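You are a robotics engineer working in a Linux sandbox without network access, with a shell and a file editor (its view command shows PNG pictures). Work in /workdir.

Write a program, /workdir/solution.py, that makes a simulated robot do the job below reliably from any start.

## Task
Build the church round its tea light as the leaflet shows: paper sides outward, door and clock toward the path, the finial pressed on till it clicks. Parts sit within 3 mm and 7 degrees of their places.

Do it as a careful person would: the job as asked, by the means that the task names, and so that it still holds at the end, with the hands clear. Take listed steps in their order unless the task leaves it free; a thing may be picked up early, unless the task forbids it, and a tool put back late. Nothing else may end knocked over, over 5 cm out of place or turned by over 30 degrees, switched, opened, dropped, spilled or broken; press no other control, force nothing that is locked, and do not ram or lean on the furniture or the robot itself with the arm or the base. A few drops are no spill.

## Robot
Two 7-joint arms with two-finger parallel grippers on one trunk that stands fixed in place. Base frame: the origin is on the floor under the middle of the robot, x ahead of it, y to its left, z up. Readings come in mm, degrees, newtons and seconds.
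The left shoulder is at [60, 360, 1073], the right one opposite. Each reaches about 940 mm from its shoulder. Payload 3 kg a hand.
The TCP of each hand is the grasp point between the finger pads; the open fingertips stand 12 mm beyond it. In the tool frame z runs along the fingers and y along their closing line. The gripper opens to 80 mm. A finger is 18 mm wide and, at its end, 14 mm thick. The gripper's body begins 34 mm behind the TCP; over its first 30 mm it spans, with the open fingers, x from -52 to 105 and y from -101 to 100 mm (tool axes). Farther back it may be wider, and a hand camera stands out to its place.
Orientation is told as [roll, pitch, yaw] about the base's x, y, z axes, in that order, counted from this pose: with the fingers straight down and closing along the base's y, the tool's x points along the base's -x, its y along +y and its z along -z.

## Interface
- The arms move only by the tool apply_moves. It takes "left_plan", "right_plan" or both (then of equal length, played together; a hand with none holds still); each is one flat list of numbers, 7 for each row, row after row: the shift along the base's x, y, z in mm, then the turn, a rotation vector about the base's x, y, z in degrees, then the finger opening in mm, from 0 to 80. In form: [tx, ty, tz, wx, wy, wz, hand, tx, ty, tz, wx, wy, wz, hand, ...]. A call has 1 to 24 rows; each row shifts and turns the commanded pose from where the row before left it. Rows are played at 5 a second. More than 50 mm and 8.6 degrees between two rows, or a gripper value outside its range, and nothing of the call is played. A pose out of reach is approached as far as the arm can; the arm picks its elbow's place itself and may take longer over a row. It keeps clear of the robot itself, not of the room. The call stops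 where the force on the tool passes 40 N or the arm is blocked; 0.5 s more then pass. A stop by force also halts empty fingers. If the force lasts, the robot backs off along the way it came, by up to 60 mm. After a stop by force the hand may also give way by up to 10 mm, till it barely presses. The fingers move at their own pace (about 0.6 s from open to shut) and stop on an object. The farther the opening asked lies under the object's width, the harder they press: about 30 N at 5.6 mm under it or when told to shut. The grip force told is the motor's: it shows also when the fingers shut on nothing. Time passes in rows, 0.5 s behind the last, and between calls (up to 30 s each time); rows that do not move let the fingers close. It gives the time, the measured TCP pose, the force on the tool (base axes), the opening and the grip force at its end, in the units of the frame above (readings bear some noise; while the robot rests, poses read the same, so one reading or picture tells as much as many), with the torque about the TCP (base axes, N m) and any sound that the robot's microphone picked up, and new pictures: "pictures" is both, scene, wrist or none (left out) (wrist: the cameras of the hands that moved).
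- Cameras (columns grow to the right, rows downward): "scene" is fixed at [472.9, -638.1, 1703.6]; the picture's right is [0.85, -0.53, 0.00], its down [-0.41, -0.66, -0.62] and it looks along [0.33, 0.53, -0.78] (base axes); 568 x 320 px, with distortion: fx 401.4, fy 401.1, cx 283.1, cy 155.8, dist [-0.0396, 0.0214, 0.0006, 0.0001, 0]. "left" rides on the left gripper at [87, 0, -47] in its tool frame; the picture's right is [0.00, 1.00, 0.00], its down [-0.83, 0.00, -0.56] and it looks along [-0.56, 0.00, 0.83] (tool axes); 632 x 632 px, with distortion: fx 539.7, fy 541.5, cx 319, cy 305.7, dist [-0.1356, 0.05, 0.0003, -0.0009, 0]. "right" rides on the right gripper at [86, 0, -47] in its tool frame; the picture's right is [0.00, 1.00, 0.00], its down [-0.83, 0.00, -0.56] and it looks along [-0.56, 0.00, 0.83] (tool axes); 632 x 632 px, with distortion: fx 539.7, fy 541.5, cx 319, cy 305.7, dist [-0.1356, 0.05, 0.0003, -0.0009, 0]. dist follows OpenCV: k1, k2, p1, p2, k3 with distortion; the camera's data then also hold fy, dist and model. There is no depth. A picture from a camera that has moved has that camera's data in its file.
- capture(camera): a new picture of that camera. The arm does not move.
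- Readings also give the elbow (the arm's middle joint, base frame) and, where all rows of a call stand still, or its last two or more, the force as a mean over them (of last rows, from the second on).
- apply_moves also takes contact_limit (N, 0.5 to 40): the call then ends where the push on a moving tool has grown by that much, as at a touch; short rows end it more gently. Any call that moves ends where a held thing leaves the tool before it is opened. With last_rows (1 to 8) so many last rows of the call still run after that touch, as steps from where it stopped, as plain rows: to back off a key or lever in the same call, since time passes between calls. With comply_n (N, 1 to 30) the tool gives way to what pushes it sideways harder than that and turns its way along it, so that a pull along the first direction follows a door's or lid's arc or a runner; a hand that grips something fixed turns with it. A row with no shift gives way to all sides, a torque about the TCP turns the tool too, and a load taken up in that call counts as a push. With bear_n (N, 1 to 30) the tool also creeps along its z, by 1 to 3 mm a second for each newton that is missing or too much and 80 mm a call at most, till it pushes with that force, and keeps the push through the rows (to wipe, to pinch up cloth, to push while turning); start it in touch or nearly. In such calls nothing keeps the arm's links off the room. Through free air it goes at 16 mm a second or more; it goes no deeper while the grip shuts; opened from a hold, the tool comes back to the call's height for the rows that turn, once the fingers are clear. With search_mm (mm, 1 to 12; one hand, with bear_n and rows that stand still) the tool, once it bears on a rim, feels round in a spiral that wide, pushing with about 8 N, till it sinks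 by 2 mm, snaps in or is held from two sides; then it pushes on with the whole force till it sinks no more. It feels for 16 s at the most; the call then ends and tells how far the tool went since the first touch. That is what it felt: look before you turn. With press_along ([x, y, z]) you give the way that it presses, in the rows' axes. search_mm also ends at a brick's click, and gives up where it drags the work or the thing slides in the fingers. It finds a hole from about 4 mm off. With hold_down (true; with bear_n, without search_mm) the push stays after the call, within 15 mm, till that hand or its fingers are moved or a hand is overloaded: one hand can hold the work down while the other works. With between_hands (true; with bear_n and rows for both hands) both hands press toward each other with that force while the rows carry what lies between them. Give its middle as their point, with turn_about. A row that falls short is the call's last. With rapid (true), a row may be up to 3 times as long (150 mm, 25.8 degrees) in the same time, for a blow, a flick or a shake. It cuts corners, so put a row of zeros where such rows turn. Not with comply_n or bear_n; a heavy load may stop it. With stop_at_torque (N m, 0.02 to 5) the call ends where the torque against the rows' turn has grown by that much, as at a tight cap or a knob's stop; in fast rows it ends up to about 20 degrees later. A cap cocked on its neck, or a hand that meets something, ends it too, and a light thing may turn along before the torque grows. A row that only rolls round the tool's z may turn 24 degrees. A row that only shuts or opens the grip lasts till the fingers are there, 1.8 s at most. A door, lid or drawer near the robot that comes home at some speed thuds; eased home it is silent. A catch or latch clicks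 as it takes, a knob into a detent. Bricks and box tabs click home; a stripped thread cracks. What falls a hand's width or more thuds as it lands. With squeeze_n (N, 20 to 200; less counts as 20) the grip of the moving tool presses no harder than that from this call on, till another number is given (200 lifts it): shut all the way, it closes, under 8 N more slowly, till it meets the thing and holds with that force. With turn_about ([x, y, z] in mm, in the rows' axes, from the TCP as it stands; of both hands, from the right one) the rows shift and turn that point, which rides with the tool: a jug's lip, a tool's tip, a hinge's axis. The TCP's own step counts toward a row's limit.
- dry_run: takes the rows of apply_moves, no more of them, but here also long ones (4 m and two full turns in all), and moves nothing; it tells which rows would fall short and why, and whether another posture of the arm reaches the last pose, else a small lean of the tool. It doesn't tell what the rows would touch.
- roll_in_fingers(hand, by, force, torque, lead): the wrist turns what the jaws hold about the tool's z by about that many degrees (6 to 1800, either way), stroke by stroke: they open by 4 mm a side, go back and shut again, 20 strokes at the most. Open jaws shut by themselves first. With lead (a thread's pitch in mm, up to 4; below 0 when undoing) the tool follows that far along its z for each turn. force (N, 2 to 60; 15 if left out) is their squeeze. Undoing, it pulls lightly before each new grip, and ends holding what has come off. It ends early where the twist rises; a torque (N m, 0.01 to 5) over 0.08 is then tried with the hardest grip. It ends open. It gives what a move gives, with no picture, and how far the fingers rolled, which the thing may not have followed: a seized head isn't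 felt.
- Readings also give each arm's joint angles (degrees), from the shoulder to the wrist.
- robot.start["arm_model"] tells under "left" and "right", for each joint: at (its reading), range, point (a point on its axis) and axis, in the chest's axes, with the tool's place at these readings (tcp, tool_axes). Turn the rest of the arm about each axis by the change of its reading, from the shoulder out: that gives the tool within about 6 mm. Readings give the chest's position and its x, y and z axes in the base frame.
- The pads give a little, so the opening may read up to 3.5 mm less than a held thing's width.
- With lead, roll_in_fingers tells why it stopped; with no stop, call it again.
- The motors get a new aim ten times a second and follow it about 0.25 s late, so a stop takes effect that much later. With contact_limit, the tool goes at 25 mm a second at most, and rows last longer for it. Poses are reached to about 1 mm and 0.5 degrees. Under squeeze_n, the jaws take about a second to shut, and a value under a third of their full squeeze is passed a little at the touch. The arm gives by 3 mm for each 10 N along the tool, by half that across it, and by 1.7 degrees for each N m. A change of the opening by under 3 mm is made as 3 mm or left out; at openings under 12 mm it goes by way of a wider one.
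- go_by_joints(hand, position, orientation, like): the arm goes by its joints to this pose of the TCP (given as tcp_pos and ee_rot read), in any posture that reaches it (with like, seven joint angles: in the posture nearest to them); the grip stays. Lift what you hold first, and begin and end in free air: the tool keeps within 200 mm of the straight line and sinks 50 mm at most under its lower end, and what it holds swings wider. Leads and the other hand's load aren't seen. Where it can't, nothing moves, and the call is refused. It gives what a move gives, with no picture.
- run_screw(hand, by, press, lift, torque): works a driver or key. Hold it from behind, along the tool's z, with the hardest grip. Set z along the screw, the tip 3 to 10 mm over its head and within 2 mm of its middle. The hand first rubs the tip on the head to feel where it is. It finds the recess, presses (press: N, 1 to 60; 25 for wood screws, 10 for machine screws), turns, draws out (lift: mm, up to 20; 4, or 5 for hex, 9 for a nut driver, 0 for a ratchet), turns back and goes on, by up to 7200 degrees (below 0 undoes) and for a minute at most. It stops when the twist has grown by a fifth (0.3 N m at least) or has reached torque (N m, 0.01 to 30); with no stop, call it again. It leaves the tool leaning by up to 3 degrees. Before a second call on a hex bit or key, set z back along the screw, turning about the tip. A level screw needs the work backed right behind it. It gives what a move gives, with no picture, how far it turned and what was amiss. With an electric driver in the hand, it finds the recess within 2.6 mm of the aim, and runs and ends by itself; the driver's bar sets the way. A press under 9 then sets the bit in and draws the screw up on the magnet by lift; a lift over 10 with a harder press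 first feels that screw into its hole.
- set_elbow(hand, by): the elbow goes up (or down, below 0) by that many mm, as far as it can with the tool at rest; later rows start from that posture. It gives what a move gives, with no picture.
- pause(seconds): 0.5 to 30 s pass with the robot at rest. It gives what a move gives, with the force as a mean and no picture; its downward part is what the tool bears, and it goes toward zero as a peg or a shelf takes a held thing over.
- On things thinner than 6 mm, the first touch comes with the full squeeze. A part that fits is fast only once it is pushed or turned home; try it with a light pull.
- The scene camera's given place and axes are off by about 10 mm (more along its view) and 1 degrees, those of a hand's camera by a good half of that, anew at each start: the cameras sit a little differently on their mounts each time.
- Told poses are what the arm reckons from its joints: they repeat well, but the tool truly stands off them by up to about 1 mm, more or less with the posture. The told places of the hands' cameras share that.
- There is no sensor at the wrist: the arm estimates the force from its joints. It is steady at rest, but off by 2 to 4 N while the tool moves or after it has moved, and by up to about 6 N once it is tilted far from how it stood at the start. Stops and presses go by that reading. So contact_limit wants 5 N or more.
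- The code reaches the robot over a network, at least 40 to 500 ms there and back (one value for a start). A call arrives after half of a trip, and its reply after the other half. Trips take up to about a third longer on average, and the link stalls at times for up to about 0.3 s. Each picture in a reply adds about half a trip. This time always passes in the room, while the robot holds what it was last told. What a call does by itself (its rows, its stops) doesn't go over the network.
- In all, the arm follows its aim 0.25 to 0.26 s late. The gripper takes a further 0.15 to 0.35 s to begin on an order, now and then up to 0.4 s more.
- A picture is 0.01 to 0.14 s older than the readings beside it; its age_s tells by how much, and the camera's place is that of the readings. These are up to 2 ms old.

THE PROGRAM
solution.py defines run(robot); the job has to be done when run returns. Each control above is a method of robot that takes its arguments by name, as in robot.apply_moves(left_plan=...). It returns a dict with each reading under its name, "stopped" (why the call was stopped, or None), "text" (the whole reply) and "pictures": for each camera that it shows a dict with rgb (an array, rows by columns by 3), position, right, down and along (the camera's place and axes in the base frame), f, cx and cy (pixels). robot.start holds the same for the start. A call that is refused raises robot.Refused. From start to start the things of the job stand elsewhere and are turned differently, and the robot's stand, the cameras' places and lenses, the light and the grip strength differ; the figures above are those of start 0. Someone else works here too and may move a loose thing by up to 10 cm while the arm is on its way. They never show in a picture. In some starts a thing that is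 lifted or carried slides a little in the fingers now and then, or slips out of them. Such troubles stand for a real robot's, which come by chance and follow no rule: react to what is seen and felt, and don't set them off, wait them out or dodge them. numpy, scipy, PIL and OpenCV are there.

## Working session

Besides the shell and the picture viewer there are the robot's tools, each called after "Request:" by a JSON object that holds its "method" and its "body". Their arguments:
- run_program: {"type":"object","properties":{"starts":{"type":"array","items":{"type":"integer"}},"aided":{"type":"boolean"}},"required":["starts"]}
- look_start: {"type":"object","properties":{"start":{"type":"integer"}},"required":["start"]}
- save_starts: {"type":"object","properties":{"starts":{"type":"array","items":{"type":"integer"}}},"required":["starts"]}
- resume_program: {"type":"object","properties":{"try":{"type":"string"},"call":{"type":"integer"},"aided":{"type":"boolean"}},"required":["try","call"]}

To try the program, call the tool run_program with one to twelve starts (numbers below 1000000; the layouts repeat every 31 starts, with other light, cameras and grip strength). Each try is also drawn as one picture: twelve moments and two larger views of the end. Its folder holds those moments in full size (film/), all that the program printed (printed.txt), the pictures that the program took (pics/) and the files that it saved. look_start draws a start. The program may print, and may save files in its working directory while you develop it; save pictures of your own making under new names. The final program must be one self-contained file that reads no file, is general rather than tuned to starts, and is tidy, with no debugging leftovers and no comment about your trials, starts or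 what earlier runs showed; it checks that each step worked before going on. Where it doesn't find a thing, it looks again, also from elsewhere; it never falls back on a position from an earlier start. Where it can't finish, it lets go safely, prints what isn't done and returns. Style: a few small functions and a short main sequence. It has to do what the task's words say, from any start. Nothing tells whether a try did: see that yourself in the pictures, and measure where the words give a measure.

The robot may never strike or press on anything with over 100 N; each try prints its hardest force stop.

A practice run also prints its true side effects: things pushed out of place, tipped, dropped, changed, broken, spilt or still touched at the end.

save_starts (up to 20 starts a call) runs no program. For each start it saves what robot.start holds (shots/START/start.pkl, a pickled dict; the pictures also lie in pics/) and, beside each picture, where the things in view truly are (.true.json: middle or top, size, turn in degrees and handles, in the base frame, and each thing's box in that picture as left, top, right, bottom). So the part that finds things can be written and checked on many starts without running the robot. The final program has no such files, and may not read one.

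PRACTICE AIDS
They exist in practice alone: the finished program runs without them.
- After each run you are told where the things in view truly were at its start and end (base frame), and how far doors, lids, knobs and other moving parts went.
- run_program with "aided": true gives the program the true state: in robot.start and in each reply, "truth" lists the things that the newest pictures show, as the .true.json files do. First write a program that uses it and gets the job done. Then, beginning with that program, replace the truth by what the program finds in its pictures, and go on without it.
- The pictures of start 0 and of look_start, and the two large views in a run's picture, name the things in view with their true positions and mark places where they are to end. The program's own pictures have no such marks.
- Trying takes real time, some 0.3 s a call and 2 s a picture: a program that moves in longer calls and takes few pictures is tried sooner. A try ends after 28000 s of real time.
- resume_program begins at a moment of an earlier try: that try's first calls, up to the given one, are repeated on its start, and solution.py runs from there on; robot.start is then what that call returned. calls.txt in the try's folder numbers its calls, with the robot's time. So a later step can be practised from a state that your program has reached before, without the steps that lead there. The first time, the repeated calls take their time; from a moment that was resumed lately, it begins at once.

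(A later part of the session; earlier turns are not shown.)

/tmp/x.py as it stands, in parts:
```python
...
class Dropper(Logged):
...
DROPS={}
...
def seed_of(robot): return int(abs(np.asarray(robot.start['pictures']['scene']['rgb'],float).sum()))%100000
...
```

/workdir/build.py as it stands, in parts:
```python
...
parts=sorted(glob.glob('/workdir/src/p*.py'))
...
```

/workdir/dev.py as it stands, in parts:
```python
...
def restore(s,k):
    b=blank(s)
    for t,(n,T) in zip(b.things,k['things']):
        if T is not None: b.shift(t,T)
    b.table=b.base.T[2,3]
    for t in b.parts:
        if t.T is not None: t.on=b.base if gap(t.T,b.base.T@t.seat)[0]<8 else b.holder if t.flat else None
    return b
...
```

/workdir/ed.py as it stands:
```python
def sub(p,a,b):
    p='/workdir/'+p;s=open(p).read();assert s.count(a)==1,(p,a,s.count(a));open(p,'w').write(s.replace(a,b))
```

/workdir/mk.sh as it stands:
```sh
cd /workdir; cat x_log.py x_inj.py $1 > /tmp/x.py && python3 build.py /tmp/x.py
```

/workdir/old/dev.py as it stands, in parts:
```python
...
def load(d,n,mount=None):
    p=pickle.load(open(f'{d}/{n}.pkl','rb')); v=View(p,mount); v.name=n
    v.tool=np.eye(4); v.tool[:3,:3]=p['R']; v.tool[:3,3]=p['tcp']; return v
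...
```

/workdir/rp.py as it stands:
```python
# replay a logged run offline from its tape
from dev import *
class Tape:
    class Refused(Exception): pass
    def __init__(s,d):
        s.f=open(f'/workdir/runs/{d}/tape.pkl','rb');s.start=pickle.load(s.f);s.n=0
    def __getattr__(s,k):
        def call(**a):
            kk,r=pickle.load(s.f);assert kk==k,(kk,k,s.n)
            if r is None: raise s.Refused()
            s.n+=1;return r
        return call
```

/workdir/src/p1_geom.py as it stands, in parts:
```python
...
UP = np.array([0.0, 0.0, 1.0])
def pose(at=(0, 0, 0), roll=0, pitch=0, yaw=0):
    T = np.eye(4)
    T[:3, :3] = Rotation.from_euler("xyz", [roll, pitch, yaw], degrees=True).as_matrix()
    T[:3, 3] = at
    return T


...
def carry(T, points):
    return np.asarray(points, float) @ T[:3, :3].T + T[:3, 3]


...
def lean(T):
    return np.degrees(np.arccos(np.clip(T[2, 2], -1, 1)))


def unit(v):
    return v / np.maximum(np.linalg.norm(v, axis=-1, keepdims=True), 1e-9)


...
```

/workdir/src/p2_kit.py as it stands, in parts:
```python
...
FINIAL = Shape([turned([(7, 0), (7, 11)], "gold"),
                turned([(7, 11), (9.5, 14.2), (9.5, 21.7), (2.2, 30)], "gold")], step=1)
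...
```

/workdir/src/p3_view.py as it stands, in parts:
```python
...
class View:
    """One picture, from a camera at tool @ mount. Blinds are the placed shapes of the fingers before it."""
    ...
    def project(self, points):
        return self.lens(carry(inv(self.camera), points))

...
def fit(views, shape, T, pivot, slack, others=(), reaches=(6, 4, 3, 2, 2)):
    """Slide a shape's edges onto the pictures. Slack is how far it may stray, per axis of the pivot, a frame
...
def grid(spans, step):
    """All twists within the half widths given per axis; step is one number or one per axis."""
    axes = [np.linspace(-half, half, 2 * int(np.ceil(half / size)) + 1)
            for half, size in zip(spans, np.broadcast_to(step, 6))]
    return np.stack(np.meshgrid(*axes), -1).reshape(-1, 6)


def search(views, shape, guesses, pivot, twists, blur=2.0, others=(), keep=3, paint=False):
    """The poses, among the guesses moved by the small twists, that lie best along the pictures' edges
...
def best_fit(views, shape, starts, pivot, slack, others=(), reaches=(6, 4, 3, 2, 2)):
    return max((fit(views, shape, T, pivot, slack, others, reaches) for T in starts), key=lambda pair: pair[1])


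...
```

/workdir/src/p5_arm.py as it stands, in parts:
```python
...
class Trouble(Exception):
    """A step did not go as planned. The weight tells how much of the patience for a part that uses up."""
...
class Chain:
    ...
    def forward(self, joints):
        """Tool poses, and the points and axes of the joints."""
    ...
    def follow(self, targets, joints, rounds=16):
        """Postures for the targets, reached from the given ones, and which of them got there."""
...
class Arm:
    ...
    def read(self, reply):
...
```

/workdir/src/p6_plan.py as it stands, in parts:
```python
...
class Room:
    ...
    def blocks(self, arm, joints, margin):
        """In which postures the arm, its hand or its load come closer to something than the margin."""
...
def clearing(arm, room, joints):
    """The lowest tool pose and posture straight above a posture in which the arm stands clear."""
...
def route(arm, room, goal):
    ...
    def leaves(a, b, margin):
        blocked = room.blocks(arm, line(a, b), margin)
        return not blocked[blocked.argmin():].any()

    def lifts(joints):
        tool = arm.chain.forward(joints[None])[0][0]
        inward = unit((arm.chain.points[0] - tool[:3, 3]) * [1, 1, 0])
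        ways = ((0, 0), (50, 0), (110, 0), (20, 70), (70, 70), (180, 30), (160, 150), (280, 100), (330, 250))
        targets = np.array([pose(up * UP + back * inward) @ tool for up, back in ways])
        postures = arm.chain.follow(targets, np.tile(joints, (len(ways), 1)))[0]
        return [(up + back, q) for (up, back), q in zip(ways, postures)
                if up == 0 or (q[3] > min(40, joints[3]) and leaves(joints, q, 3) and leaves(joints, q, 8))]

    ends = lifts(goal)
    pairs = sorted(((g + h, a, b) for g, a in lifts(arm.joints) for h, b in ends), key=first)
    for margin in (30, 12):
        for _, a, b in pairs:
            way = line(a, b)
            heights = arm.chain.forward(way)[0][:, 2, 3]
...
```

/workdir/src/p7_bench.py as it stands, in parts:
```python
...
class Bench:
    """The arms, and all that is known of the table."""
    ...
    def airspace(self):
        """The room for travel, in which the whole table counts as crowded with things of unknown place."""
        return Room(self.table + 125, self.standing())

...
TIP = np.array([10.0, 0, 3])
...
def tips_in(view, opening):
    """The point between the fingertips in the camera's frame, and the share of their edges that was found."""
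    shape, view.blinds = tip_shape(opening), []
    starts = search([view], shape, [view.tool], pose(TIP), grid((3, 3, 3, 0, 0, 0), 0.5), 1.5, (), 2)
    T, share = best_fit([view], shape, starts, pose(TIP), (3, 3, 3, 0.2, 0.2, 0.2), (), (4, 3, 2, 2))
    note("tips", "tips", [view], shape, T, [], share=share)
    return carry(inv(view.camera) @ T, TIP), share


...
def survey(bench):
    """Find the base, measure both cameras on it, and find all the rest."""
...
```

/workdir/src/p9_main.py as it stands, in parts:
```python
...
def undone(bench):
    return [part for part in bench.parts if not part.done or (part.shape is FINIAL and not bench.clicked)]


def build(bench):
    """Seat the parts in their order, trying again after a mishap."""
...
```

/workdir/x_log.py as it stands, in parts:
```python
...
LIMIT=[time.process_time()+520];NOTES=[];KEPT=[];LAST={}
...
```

View /workdir/my/a.png

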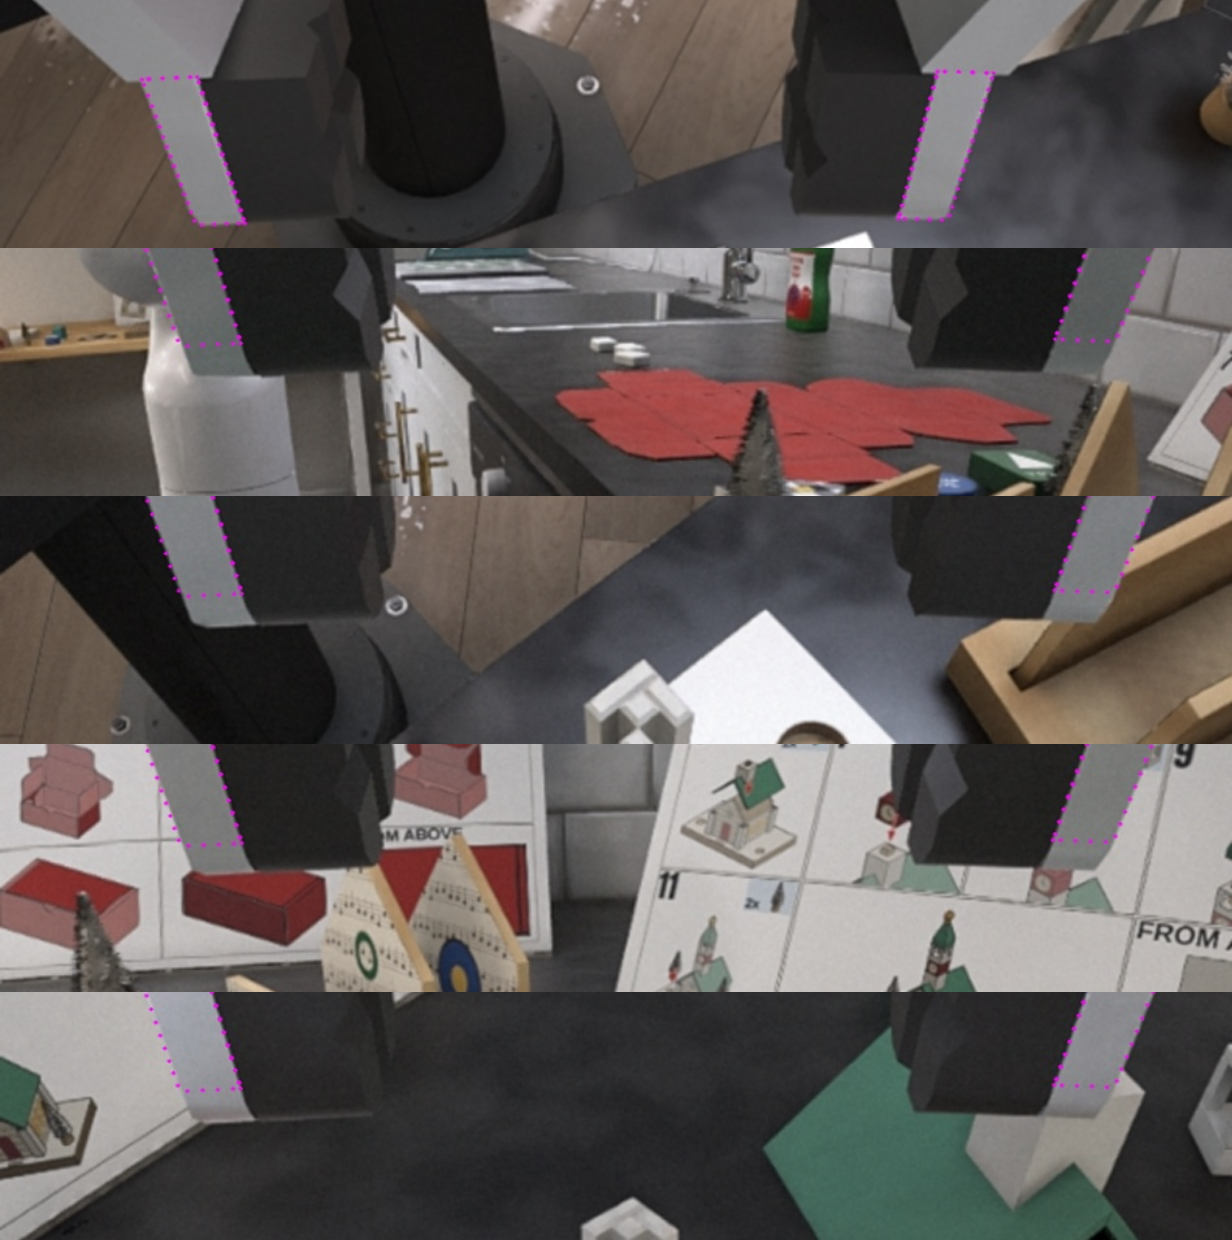

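```bash
cd /workdir && sed -n 105,214p src/p3_view.py; df -h /workdir | tail -1; cat > t18.py <<'E'
from rp import *
class Stop(Exception): pass
def views_of(d):
    """calibration views with the mount as it stands after the base-only fit"""
    out=[];r=Tape(d);b=Bench(r);plain=globals()['tips_in']
    def grab(view,opening):
        out.append(dict(pic=dict(rgb=view.rgb,f=view.focal[0],fy=view.focal[1],cx=view.centre[0],cy=view.centre[1],dist=view.dist),tool=view.tool,mount=view.mount.copy(),opening=opening))
        if len(out)==8: raise Stop()
        return plain(view,opening)
    globals()['tips_in']=grab
    try: survey(b)
    except (Stop,AssertionError,Trouble): pass
    globals()['tips_in']=plain
    return out
if __name__=='__main__':
    for d in sys.argv[1:]:
        pickle.dump(views_of(d),open(f'my/tips_{d}.pkl','wb'))
E
ds=$(ls -d runs/04[13]_*/tape.pkl runs/042_*/tape.pkl runs/039_*/tape.pkl 2>/dev/null | cut -d/ -f2); echo $ds | wc -w; echo $ds | tr ' ' '\n' | timeout 560 xargs -P2 -n4 python3 t18.py 2>&1 | tail -3; ls my/tips_* | wc -l
```

```text
        return self.tints[paint]

    def grain(self, blur):
        """Per pixel, the direction of the colour steps near it as a doubled-angle vector of length 0 to 1."""
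        if blur not in self.grains:
            image = cv2.GaussianBlur(np.sqrt(self.rgb.astype(np.float32) + 20) * 24, (0, 0), 1.0)
            x, y = (cv2.Sobel(image, -1, *axis, scale=1 / 8) for axis in ((1, 0), (0, 1)))
            tensor = np.dstack([(x * x - y * y).sum(2), (2 * x * y).sum(2), (x * x + y * y).sum(2)])
            tensor = cv2.GaussianBlur(tensor[..., :2] / (tensor[..., 2:] + 20), (0, 0), blur)
            self.grains = {blur: tensor * max(1, blur / 1.5)}
        return self.grains[blur]

    def steps(self, pixels, normals, reach):
        """The three strongest colour steps across each edge point: offsets in pixels, and strengths."""
        offsets = np.arange(-reach - 2.5, reach + 2.6, 0.5)
        image, profile = self.rgb.astype(np.float32), 0
        for side in (-1.2, 0, 1.2):
            middle = pixels + side * normals[:, ::-1] * [1, -1]
            where = (middle[:, None] + offsets[:, None] * normals[:, None]).astype(np.float32)
            profile = profile + cv2.remap(image, where, None, cv2.INTER_LINEAR, borderMode=cv2.BORDER_REPLICATE) / 3
        slope = np.linalg.norm(gaussian_filter1d(profile, 1.3, axis=1, order=1), axis=2) * 2
        before, here, after = slope[:, 3:-5], slope[:, 4:-4], slope[:, 5:-3]
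        peaks = np.where((here > before) & (here >= after), here, 0)
        where = offsets[4:-4] + 0.25 * (before - after) / np.minimum(before - 2 * here + after, -1e-6)
        best = np.argsort(-peaks, axis=1)[:, :3]
        return np.take_along_axis(where, best, 1), np.take_along_axis(peaks, best, 1)


def pixel_slopes(view, points, axes):
    """How the pixels of points move per unit of each part of a twist about the given axes, a pose."""
    pixels, local = view.project(points), carry(inv(axes), points)
    return np.array([view.project(carry(axes @ nudge, local)) - pixels for nudge in NUDGES]) / 0.1


def match_edges(view, shape, T, axes, reach, others):
    """Per visible edge point: how a twist moves it across its edge, its miss in pixels, and a weight."""
    index, pixels, normals = view.edges(shape, T, others)
    if len(index) < 4:
        return np.zeros((0, 6)), np.zeros(0), np.zeros(0)
    offsets, strengths = view.steps(pixels, normals, reach)
    trust = np.clip((strengths - 2.5) / 10, 0, 1) * (strengths / (strengths[:, :1] + 1e-6)) ** 0.5
    weights = trust / (1 + (offsets / (0.4 * reach)) ** 2) ** 2
    best = weights.argmax(1)[:, None]
    slopes = (pixel_slopes(view, carry(T, shape.points[index]), axes) * normals).sum(2).T
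    return slopes, np.take_along_axis(offsets, best, 1)[:, 0], np.take_along_axis(weights, best, 1)[:, 0]


def fit(views, shape, T, pivot, slack, others=(), reaches=(6, 4, 3, 2, 2)):
    """Slide a shape's edges onto the pictures. Slack is how far it may stray, per axis of the pivot, a frame
    that rides on the shape. Gives the pose and the share of the visible edge that was found there."""
    stiffness, strayed = 1 / np.square(np.array(slack, float)), np.zeros(6)
    for reach in reaches:
        matches = [match_edges(view, shape, T, T @ pivot, reach, others) for view in views]
        slopes, misses, weights = (np.concatenate(part) for part in zip(*matches))
        if len(misses) < 8:
            return T, 0.0
        robust = weights
        for _ in range(4):
            weighted = slopes.T * robust
            step = np.linalg.solve(weighted @ slopes + np.diag(stiffness), weighted @ misses - stiffness * strayed)
            robust = weights / (1 + ((misses - slopes @ step) / (0.3 * reach)) ** 2)
        T, strayed = T @ pivot @ twist(step) @ inv(pivot), strayed + step
    return T, float(np.mean((weights > 0.03) & (abs(misses - slopes @ step) < 1.2)))


def grid(spans, step):
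    """All twists within the half widths given per axis; step is one number or one per axis."""
    axes = [np.linspace(-half, half, 2 * int(np.ceil(half / size)) + 1)
            for half, size in zip(spans, np.broadcast_to(step, 6))]
    return np.stack(np.meshgrid(*axes), -1).reshape(-1, 6)


def search(views, shape, guesses, pivot, twists, blur=2.0, others=(), keep=3, paint=False):
    """The poses, among the guesses moved by the small twists, that lie best along the pictures' edges
    and, if asked, on the shape's paint."""
    def sample(view, image, points, weights, T):
        pixels, slopes = view.project(carry(T, points)), pixel_slopes(view, carry(T, points), T @ pivot)
        places = (np.float32(pixels + np.tensordot(batch, slopes, 1)) for batch in batches)
        values = (cv2.remap(image, where, None, cv2.INTER_NEAREST, borderMode=cv2.BORDER_REPLICATE) for where in places)
        return np.concatenate([np.tensordot(value, weights, weights.ndim) for value in values])

    found, dots = [], shape.dots[shape.paint]
    dots, batches = dots[::len(dots) // 60 + 1], np.array_split(twists, len(twists) // 1000 + 1)
    for T in guesses:
        total, count = np.zeros(len(twists)), 0
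        for view in views:
            index, _, normals = view.edges(shape, T, others)
            some = np.unique(np.linspace(0, len(index) - 1, min(len(index), 160)).astype(int))
            (x, y), count = normals[some].T, count + len(some)
            if len(some):
                total += sample(view, view.grain(blur), shape.points[index[some]], np.c_[x * x - y * y, 2 * x * y], T)
            if paint:
                total += sample(view, view.tint(shape.paint), dots, np.full(len(dots), len(some) / len(dots)), T)
        for _ in range(keep if len(guesses) < 4 else 1):
            best = total.argmax()
            found.append((total[best] / (count + 10), T @ pivot @ twist(twists[best]) @ inv(pivot)))
            total[np.linalg.norm(twists - twists[best], axis=1) < 3] = -1e3
    return [T for _, T in sorted(found, key=first, reverse=True)[:keep]]


def best_fit(views, shape, starts, pivot, slack, others=(), reaches=(6, 4, 3, 2, 2)):
    return max((fit(views, shape, T, pivot, slack, others, reaches) for T in starts), key=lambda pair: pair[1])


def level_pivot(shape, T):
    """A frame in the middle of a shape that is level when the shape stands at T."""
    pivot = pose(shape.middle)
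    if lean(T) > 20:
        pivot[:3, :3] = T[:3, :3].T
    return pivot
/dev/vda        252G   17G   65G  21% /
40
20
```

```bash
cd /workdir && cat > t19.py <<'E'
from dev import *
for f in sorted(glob.glob('my/tips_*')):
    L=pickle.load(open(f,'rb'))
    for a in range(0,len(L),4):
        rows=[]
        for k in L[a:a+4]:
            v=View(k['pic'],k['tool'],k['mount'],[]);tip,share=tips_in(v,k['opening']);rows.append(np.r_[carry(k['mount'],tip)-TIP,share])
        rows=np.array(rows);top=v.project(carry(v.tool,[[10,22+11,-6.65]]))[0,1]
        print(f[8:-4].replace('start',''),'top',round(top),'med',np.median(rows,0).round(1),'ptp',np.ptp(rows,axis=0).round(1)[:3],'' if np.ptp(rows[:,:3],axis=0).max()<1 else rows.round(1).tolist())
E
python3 t19.py | sed -E 's/ +/ /g' | cut -c1-170
```

```text
(no output)
```

```bash
cd /workdir && ls -la my/tips_* | head -5; python3 - <<'E'
import sys;sys.argv=['x']
exec(open('rp.py').read())
r=Tape('043_start243');b=Bench(r)
import traceback
try: survey(b)
except Exception: print(traceback.format_exc()[-600:])
print(r.n)
E
```

```text
-rw-r--r-- 1 agent agent 5 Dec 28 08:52 my/tips_039_start222.pkl
-rw-r--r-- 1 agent agent 5 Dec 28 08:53 my/tips_039_start223.pkl
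-rw-r--r-- 1 agent agent 5 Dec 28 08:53 my/tips_039_start224.pkl
-rw-r--r-- 1 agent agent 5 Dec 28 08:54 my/tips_039_start225.pkl
-rw-r--r-- 1 agent agent 5 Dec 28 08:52 my/tips_039_start226.pkl
49
```

```bash
cd /workdir && rm my/tips_*; sed -i "s/globals()\['tips_in'\]/dev.tips_in/g; s/^class Stop/import dev\nclass Stop/" t18.py; ds=$(ls -d runs/043_*/tape.pkl runs/041_*/tape.pkl runs/042_*/tape.pkl runs/039_*/tape.pkl 2>/dev/null | cut -d/ -f2 | sort -r); echo $ds | tr ' ' '\n' | timeout 500 xargs -P2 -n4 python3 t18.py 2>&1 | tail -3; python3 t19.py | sed -E 's/ +/ /g' | cut -c1-170
```

```text
039_223 top 550 med [-0.3 0.1 -0.5 0.9] ptp [0.1 0.1 0.2] 
039_223 top 570 med [-0.6 0.2 0.5 0.8] ptp [0.1 0.1 0.4] 
039_224 top 584 med [-0.3 -0.2 0.5 0.9] ptp [0. 0. 0.] 
039_224 top 599 med [-0.1 0.1 -0.4 0.9] ptp [0. 0. 0.] 
039_225 top 556 med [-0.3 -0. 0.2 0.9] ptp [0.1 0.1 0.1] 
039_225 top 620 med [-0.2 -0. 0.2 0.8] ptp [0.1 0. 3.7] [[-0.1, -0.0, 0.2, 0.8], [-0.1, -0.0, 0.2, 0.8], [-0.2, -0.0, -3.5, 0.8], [-0.2, -0.0, 0.2, 0.9]]
039_226 top 579 med [-0.1 0.1 0.1 0.9] ptp [0. 0. 0.1] 
039_226 top 583 med [-0.2 0.1 0.1 0.9] ptp [0. 0. 0.] 
039_227 top 609 med [-0.2 -0.2 0.1 0.9] ptp [0.1 0.1 0.1] 
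039_227 top 598 med [-0.4 -0.1 0.1 0.8] ptp [0.1 0.1 0.1] 
039_228 top 535 med [-0.2 -0.3 0. 0.9] ptp [0.1 0.1 0.2] 
039_228 top 572 med [-0.5 -0.1 0.5 0.8] ptp [0.1 0. 0.1] 
039_229 top 607 med [-0.3 -0.1 0.4 0.9] ptp [0. 0. 0.1] 
039_229 top 622 med [-0.3 0.1 -2.3 0.9] ptp [0.1 0. 3. ] [[-0.3, 0.1, -2.8, 0.8], [-0.3, 0.1, -2.3, 0.9], [-0.3, 0.1, -2.4, 0.9], [-0.3, 0.1, 0.3, 0.9]]
039_230 top 584 med [-0.5 -0.1 0.2 0.8] ptp [0.1 0. 0.1] 
039_230 top 595 med [-0.8 -0.2 0.9 0.8] ptp [0.1 0. 0.3] 
039_231 top 543 med [-0.1 -0.1 0.1 0.9] ptp [0.1 0.1 0.1] 
039_231 top 607 med [-0.5 0. 0.6 0.8] ptp [0.1 0.1 0.1] 
041_112 top 577 med [-0.1 0. 0.3 0.9] ptp [0.1 0. 0.4] 
041_119 top 539 med [-0.2 -0. -0.3 0.8] ptp [0.1 0. 0.2] 
041_119 top 618 med [-0.3 -0. -1.1 0.8] ptp [0. 0. 3.6] [[-0.3, -0.0, -2.8, 0.8], [-0.3, -0.1, 0.8, 0.8], [-0.3, -0.1, -2.8, 0.8], [-0.4, -0.0, 0.6, 0.9]]
041_203 top 562 med [-0.3 -0. 0.2 0.9] ptp [0. 0. 0.1] 
041_203 top 610 med [-0.3 0.2 -0.1 0.9] ptp [0.1 0.1 0.1] 
041_217 top 542 med [-0.2 0.1 -0.4 0.9] ptp [0.1 0.1 0.2] 
041_217 top 557 med [ 0.2 0.4 -0.1 0.9] ptp [0.1 0. 0.1] 
041_222 top 507 med [ 0. -0.2 -0.6 0.8] ptp [0.1 0.1 0.2] 
041_222 top 542 med [-0.3 0.1 0.1 0.8] ptp [0.1 0. 0.1] 
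041_223 top 553 med [-0.4 0.1 0.1 0.9] ptp [0.1 0.1 0.2] 
041_223 top 572 med [-0.6 -0.1 0.6 0.8] ptp [0.1 0.1 0.1] 
041_232 top 557 med [-0.2 -0.1 -0.2 0.9] ptp [0.1 0. 0.1] 
041_232 top 582 med [-0.1 0.1 0. 0.9] ptp [0.1 0.1 0. ] 
041_238 top 569 med [-0.3 -0.1 0. 0.8] ptp [0. 0.1 0.1] 
041_238 top 584 med [ 0. 0.1 -0. 0.9] ptp [0.1 0.1 0.1] 
041_240 top 621 med [-0.1 -0.1 0.2 0.8] ptp [0.1 0.1 2.8] [[-0.2, -0.1, -2.6, 0.8], [-0.2, -0.1, 0.2, 0.8], [-0.1, -0.0, 0.2, 0.8], [-0.1, -0.0, 0.2, 0.8]]
041_240 top 541 med [-0.1 0.3 -1. 0.8] ptp [0.1 0. 0.5] 
041_4 top 590 med [-0.3 0.1 -0.7 0.9] ptp [0. 0.1 0.1] 
041_4 top 567 med [-0.7 0.2 0.5 0.8] ptp [0.1 0.1 0.2] 
042_0 top 514 med [-0.3 -0. -0.6 0.8] ptp [0.1 0.1 0.5] 
042_0 top 580 med [ 0. 0. -0.2 0.9] ptp [0. 0. 0.] 
042_1 top 528 med [-0.3 -0.1 -0.1 0.9] ptp [0.1 0.1 0.2] 
042_1 top 597 med [-0.6 0.1 -0.5 0.8] ptp [0.1 0.1 0. ] 
042_11 top 549 med [-0.1 -0.1 -0.6 0.9] ptp [0.1 0.1 0.3] 
042_11 top 578 med [-0.3 0.2 0.1 0.9] ptp [0.1 0. 0.1] 
042_12 top 606 med [-0.2 -0.1 0.1 0.9] ptp [0.1 0. 0. ] 
042_12 top 586 med [-0.5 0.1 0.1 0.8] ptp [0.1 0.1 0.1] 
042_19 top 562 med [-0.4 0. 0.4 0.8] ptp [0.1 0. 0. ] 
042_2 top 592 med [-0.2 -0.1 -0.1 0.9] ptp [0.1 0.1 0.2] 
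042_2 top 571 med [-0.2 0.3 -0.5 0.9] ptp [0. 0. 0.1] 
042_21 top 567 med [-0.5 -0. -0. 0.9] ptp [0.1 0.1 0.1] 
042_21 top 622 med [-0.2 -0.1 0.1 0.9] ptp [0.1 0. 3.1] [[-0.1, -0.1, 0.1, 0.9], [-0.2, -0.1, -2.9, 0.8], [-0.2, -0.1, 0.2, 0.9], [-0.2, -0.1, 0.2, 0.9]]
042_3 top 523 med [-0.4 -0.1 -0.1 0.9] ptp [0.1 0.1 0.2] 
042_3 top 579 med [-0.4 0. 0.9 0.9] ptp [0. 0. 0.1] 
042_5 top 556 med [-0. -0. -0.5 1. ] ptp [0.1 0.1 0.1] 
042_5 top 522 med [-0.5 0. 0.6 0.8] ptp [0.1 0. 0.2] 
042_9 top 552 med [-0.2 -0.2 -0.1 0.9] ptp [0.1 0.1 0.2] 
042_9 top 574 med [-0.3 -0.1 0.4 0.9] ptp [0. 0. 0.1] 
043_242 top 554 med [-0.2 -0.1 -0.2 0.9] ptp [0.2 0.1 0.3] 
043_242 top 556 med [-0.4 0. -0.5 0.9] ptp [0.1 0. 0.1] 
043_243 top 545 med [-0.4 -0.1 0.1 0.9] ptp [0.1 0. 0.2] 
043_243 top 621 med [-0.4 -0.1 -2.5 0.8] ptp [0. 0.1 0.4] 
043_244 top 563 med [-0.4 -0.2 -0.1 0.9] ptp [0.1 0.1 0.1] 
043_244 top 573 med [-0.7 0.1 0.1 0.9] ptp [0.1 0.1 0.1] 
043_245 top 613 med [-0.3 -0. 0.6 0.9] ptp [0.1 0. 0.1] 
043_245 top 594 med [ 0. 0.3 -0.2 0.9] ptp [0. 0.1 0.1] 
043_246 top 609 med [-0.2 -0.1 0.3 0.9] ptp [0.1 0.1 0.1] 
043_246 top 618 med [-0. 0.1 -0. 0.9] ptp [0. 0. 0.1] 
043_247 top 590 med [ 0.1 0.1 -0.2 0.9] ptp [0.1 0. 0. ] 
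043_247 top 562 med [-0. 0.1 -0.6 0.9] ptp [0. 0. 0.1] 
043_248 top 553 med [-0.2 0.4 -0.8 0.9] ptp [0.1 0.1 0.2] 
043_248 top 535 med [-0.1 -0.2 0.1 0.9] ptp [0.1 0.1 0.2] 
043_249 top 546 med [-0.6 0. 0.3 0.9] ptp [0.1 0.1 0.2] 
043_249 top 639 med [-0.5 0.1 0.3 0.9] ptp [0.1 0. 0.6] 
043_250 top 583 med [-0.1 0.2 -0.2 0.9] ptp [0.1 0.1 0.1] 
043_250 top 597 med [-0. 0.1 0.1 0.9] ptp [0. 0.1 0. ] 
043_251 top 554 med [-0.5 -0.2 0.2 0.8] ptp [0.1 0.1 0.2] 
043_251 top 619 med [-0.7 0.2 -1.6 0.9] ptp [0.1 0. 3.4] [[-0.7, 0.2, -3.4, 0.8], [-0.7, 0.2, -3.1, 0.9], [-0.7, 0.1, -0.0, 0.8], [-0.7, 0.2, -0.2, 0.9]]
```

```bash
cd /workdir && python3 - <<'E'
from ed import sub
sub('src/p7_bench.py','''    starts = search([view], shape, [view.tool], pose(TIP), grid((3, 3, 3, 0, 0, 0), 0.5), 1.5, (), 2)
    T, share = best_fit([view], shape, starts, pose(TIP), (3, 3, 3, 0.2, 0.2, 0.2), (), (4, 3, 2, 2))
''','''    start = search([view], shape, [view.tool], pose(TIP), grid((2, 2, 2, 0, 0, 0), 0.25), 1.5, (), 1)[0]
    T, share = fit([view], shape, start, pose(TIP), (3, 3, 3, 0.2, 0.2, 0.2), (), (4, 3, 2, 2))
''')
E
python3 t19.py | sed -E 's/ +/ /g' | awk '$3>605 || /\[\[/' | cut -c1-170; python3 t19.py | grep -o "med \[[^]]*\]" | tr -d '[]' | awk '{for(i=2;i<=4;i++){a=$i<0?-$i:$i; if(a>m[i])m[i]=a}; if(!s||$5<s)s=$5} END{print m[2],m[3],m[4],s}'
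```

```text
039_225 top 620 med [-0.2 -0. 0.2 0.8] ptp [0.1 0. 0.1] 
039_227 top 609 med [-0.2 -0.2 0.1 0.9] ptp [0.1 0.1 0.1] 
039_229 top 607 med [-0.3 -0.1 0.4 0.9] ptp [0. 0. 0.2] 
039_229 top 622 med [-0.3 0.1 0.2 0.9] ptp [0.1 0. 0.3] 
039_231 top 607 med [-0.5 0. 0.7 0.9] ptp [0.1 0.1 0.1] 
041_119 top 618 med [-0.3 -0. 0.7 0.8] ptp [0.1 0.1 0.1] 
041_203 top 610 med [-0.3 0.2 -0.2 0.9] ptp [0.1 0.1 0. ] 
041_240 top 621 med [-0.1 -0.1 0.2 0.8] ptp [0.1 0.1 0.2] 
042_12 top 606 med [-0.2 -0.1 0.1 0.9] ptp [0.1 0. 0. ] 
042_21 top 622 med [-0.2 -0.1 0.2 0.9] ptp [0.1 0. 0.2] 
043_243 top 621 med [-0.4 -0.1 0.3 0.8] ptp [0. 0.1 0.1] 
043_245 top 613 med [-0.3 -0. 0.6 0.9] ptp [0.1 0. 0.1] 
043_246 top 609 med [-0.2 -0.1 0.3 0.9] ptp [0. 0.1 0.1] 
043_246 top 618 med [-0. 0.1 -0. 0.9] ptp [0. 0. 0.1] 
043_249 top 639 med [-0.5 0.1 0.3 0.9] ptp [0.1 0.1 1.3] [[-0.5, 0.1, 0.3, 0.9], [-0.4, 0.1, 0.4, 0.9], [-0.5, 0.1, 0.4, 0.9], [-0.5, 0.1, -0.9, 1.0]]
043_251 top 619 med [-0.7 0.2 -0.2 0.9] ptp [0.1 0. 0.2] 
0.8 0.4 1 0.8
```

```bash
cd /workdir && grep -B3 -A8 "no free way" runs/043_start245/log.txt | sed -E 's/ +/ /g' | cut -c1-120; sed -n '/^383 /,/^392 /p' runs/043_start245/moves.txt | grep -v truth | cut -c1-220; grep -A14 "plan first tree" runs/043_start244/log.txt | sed -E 's/ +/ /g' | cut -c1-80 | tr '\n' '|'
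```

```text
 down -0.62 4.3 False 
 54 measure 0.95 0.87 [0.7 0.1] 
plan finial 385 r 2.62 60.0 False
TROUBLE finial 386 no free way for the arm
 REACH 388
plan finial 388 r 2.62 60.0 False
 55 measure 0.83 0.73 [1.3 0.9] 
 grip 17.5 
 56 hold 0.7 [ 0.1 -0.6 0.5] 
 57 measure 0.92 0.0 [1.2 0.3] 
 mouth 6.0 -1.2 
 down 0.86 1.7 True 
383 apply right 576.0 [626.1, -23.3, 1162.3] [-0.2, 30.2, 90.7] [41.1, 34.6, -3.8, 56.0, -22.8, 107.1, -56.5] 42.6 [0.3, -1.9, 1.2]  
384 apply right 577.6 [626.1, -23.0, 1207.2] [-0.3, 30.2, 90.7] [41.5, 41.1, -4.6, 38.6, -23.6, 117.1, -61.1] 42.6 [0.8, 0.0, -0.1]  
385 apply right 578.5 [626.1, -23.1, 1207.1] [-0.2, 30.2, 90.7] [41.5, 41.1, -4.7, 38.6, -23.6, 117.2, -61.1] 42.6 [0.8, 0.1, -0.1]  
386 apply right 580.4 [626.0, -23.1, 1207.1] [-0.2, 30.2, 90.7] [41.5, 41.1, -4.7, 38.6, -23.6, 117.2, -61.1] 35.6 [0.8, 0.1, -0.3]  
387 apply right 582.0 [626.1, -23.1, 1207.1] [-0.2, 30.2, 90.7] [41.5, 41.1, -4.7, 38.6, -23.6, 117.2, -61.1] 45.5 [0.8, 0.1, -0.2]  
388 apply right 583.0 [625.1, -23.4, 1218.2] [-0.3, 30.3, 90.7] [44.1, 45.9, -12.8, 29.3, -18.8, 121.1, -64.7] 45.5 [0.0, -1.2, -1.3]  
389 apply right 584.8 [625.3, -23.6, 1217.7] [-0.2, 30.3, 90.7] [44.0, 45.9, -12.7, 29.3, -18.9, 121.1, -64.7] 35.6 [0.6, -0.9, -1.5]  
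390 go_by right 586.1 [619.2, -29.2, 1262.2] [-4.0, 28.9, 90.9] [45.8, 42.2, -16.0, 29.7, -18.4, 120.1, -67.1] 35.6 [-1.1, 0.0, 0.4]  
391 go_by right 587.9 [697.9, -183.4, 1195.2] [-2.6, 31.7, 88.2] [31.4, 28.2, -9.8, 63.7, -25.6, 98.8, -68.3] 35.6 [0.6, 0.2, -0.9]  
392 go_by right 589.7 [686.0, -307.6, 1111.0] [-0.2, 34.2, 93.2] [16.4, 16.0, -2.2, 94.1, -33.6, 79.1, -69.8] 35.6 [1.8, -2.1, -0.7]  
plan first tree 416 l 0.48 35.0 False| 60 tree 0.56 [2.7 0. ] | grip 34.1 | SLID [-0.6 -2.2 0.3] tilt 0 0| 62 measure 1.0 0.0 [0.4 0.2] | rim 0.78 7.1 | SLID [-1.5 -2.4 0.6] tilt 0 0| 63 measure 0.94 0.0 [0.3 0.2] | rim 0.61 7.3 | SLID [-1.5 -2.8 -0.2] tilt 0 0| 64 measure 0.89 0.0 [0.2 0.1] | mouth 7.0 0.0 | down 0.4 5.9 False | 65 measure 0.56 0.38 [0.2 0.3] | 66 measure 0.56 0.38 [0.2 0.3] |
```

```bash
cd /workdir && cat > t20.py <<'E'
from dev import *
K=pickle.load(open('runs/043_start245/kept.pkl','rb'));k=[k for k in K if k['when']=='placed' and k['name']=='spire'][0]
b=restore(245,k);a=b.arms[0];a.joints=np.array([41.5,41.1,-4.7,38.6,-23.6,117.2,-61.1]);a.opening=35.6
room=b.airspace();joints=a.joints
tool=a.chain.forward(joints[None])[0][0];print(tool[:3,3],[room.blocks(a,joints[None],m)[0] for m in(3,8,12,30)])
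print(clearing(a,room,joints)[0][:3,3])
inward=unit((a.chain.points[0]-tool[:3,3])*[1,1,0])
ways=((0,0),(50,0),(110,0),(20,70),(70,70),(180,30),(160,150),(280,100),(330,250))
T=np.array([pose(u*UP+k*inward)@tool for u,k in ways]);P,ok=a.chain.follow(T,np.tile(joints,(len(ways),1)))
for w,q,o in zip(ways,P,ok):
    l=np.linspace(joints,q,int(abs(q-joints).max()/1.5)+8)
    print(w,o,q.round(),*[''.join('x' if v else '.' for v in room.blocks(a,l,m)) for m in(3,8,12)])
E
python3 t20.py
```

```text
[ 626.01  -23.43 1207.38] [np.False_, np.False_, np.True_, np.True_]
[ 626.01  -23.43 1207.38]
(0, 0) True [ 42.  41.  -5.  39. -24. 117. -61.] ........ ........ xxxxxxxx
(50, 0) False [ 44.  41. -10.  33. -22. 119. -65.] ........... ........... xxxx.......
(110, 0) False [ 48.  37. -17.  33. -20. 117. -68.] ................ ................ xxx.............
(20, 70) True [ 43.  19.  -4.  71. -23. 108. -56.] .....xxxxxxxx................ .xxxxxxxxxxxxxxxxxx.......... xxxxxxxxxxxxxxxxxxxxx........
(70, 70) True [ 43.  23.  -5.  57. -25. 117. -60.] .................... .xxxxx.............. xxxxxxx.............
(180, 30) False [ 51.  32. -22.  33. -21. 119. -72.] ................... ................... xxx................
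(160, 150) True [ 46.  12.  -4.  59. -27. 126. -62.] ........................... .xxx....................... xxxx.......................
(280, 100) False [ 60.  24. -30.  33. -26. 124. -78.] ........................ ........................ xxx.....................
(330, 250) False [ 62.  13. -18.  33. -42. 143. -81.] .......................... .x........................ xx........................
```

```bash
cd /workdir && python3 - <<'E'
from ed import sub
sub('src/p6_plan.py','''    def lifts(joints):
''','''    def lifts(joints, margin):
''')
sub('src/p6_plan.py','''leaves(joints, q, 3) and leaves(joints, q, 8))]

    ends = lifts(goal)
    pairs = sorted(((g + h, a, b) for g, a in lifts(arm.joints) for h, b in ends), key=first)
    for margin in (30, 12):
        for _, a, b in pairs:
''','''leaves(joints, q, 3) and leaves(joints, q, margin))]

    for margin, near in ((30, 8), (12, 8), (12, 3)):
        ends = lifts(goal, near)
        for _, a, b in sorted(((g + h, a, b) for g, a in lifts(arm.joints, near) for h, b in ends), key=first):
''')
open('x_log.py','a').write('''
plain_plan=plan_carry;CASES=[]
def plan_carry(bench,thing):
    if thing.T is not None and lean(thing.T)>8 and thing.shape is not FINIAL or thing.misses:
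        CASES.append(dict(name=thing.name,things=[(t.name,None if t.T is None else t.T.copy()) for t in bench.things],places=bench.places));pickle.dump(CASES,open('cases.pkl','wb'))
    return plain_plan(bench,thing)
''')
E
cat > x_wd.py <<'E'
def run(robot):
    rng=np.random.default_rng(seed_of(robot));t0=time.process_time();LIMIT[0]=t0+700;bench=Bench(Dropper(robot))
    try:
        survey(bench);parts=bench.parts
        for k in rng.choice(4,3,replace=False): DROPS[parts[1+k].name]=[rng.uniform(110,420)]
        for p in parts[5:]: p.done=True
        bench.clicked=True
        plain=globals()['rummage'];count=[0]
        def limited(*a):
            count[0]+=1
            if not any('centre' in t and 'tilt' in t and t['centre'][2]<500 and abs(t['size'][1]-6)<1 for t in LAST.get('truth',[])) and count[0]<9:
                r=plain(*a)
                if r[0]>.8: count[0]=0
                return r
            count[0]=0;raise Trouble('harness gives up',weight=10)
        globals()['rummage']=limited
        while undone(bench) and any(DROPS.values()):
            part=undone(bench)[0];later=[p for p in parts[:5] if not p.done and p is not part];count[0]=0
            for p in later: p.done=True
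            try: build(bench)
            except Trouble as e:
                print('Not done',e);part.done=True
                if any(a.load for a in bench.arms): break
                for p in bench.things: p.lost=False
            DROPS.pop(part.name,0)
            for p in later: p.done=False
    except Exception: print('CRASH',traceback.format_exc()[-500:])
    print('cpu',round(time.process_time()-t0))
    pickle.dump(KEPT,open('kept.pkl','wb'))
E
sh mk.sh x_wd.py
```

```text
2125 lines
```

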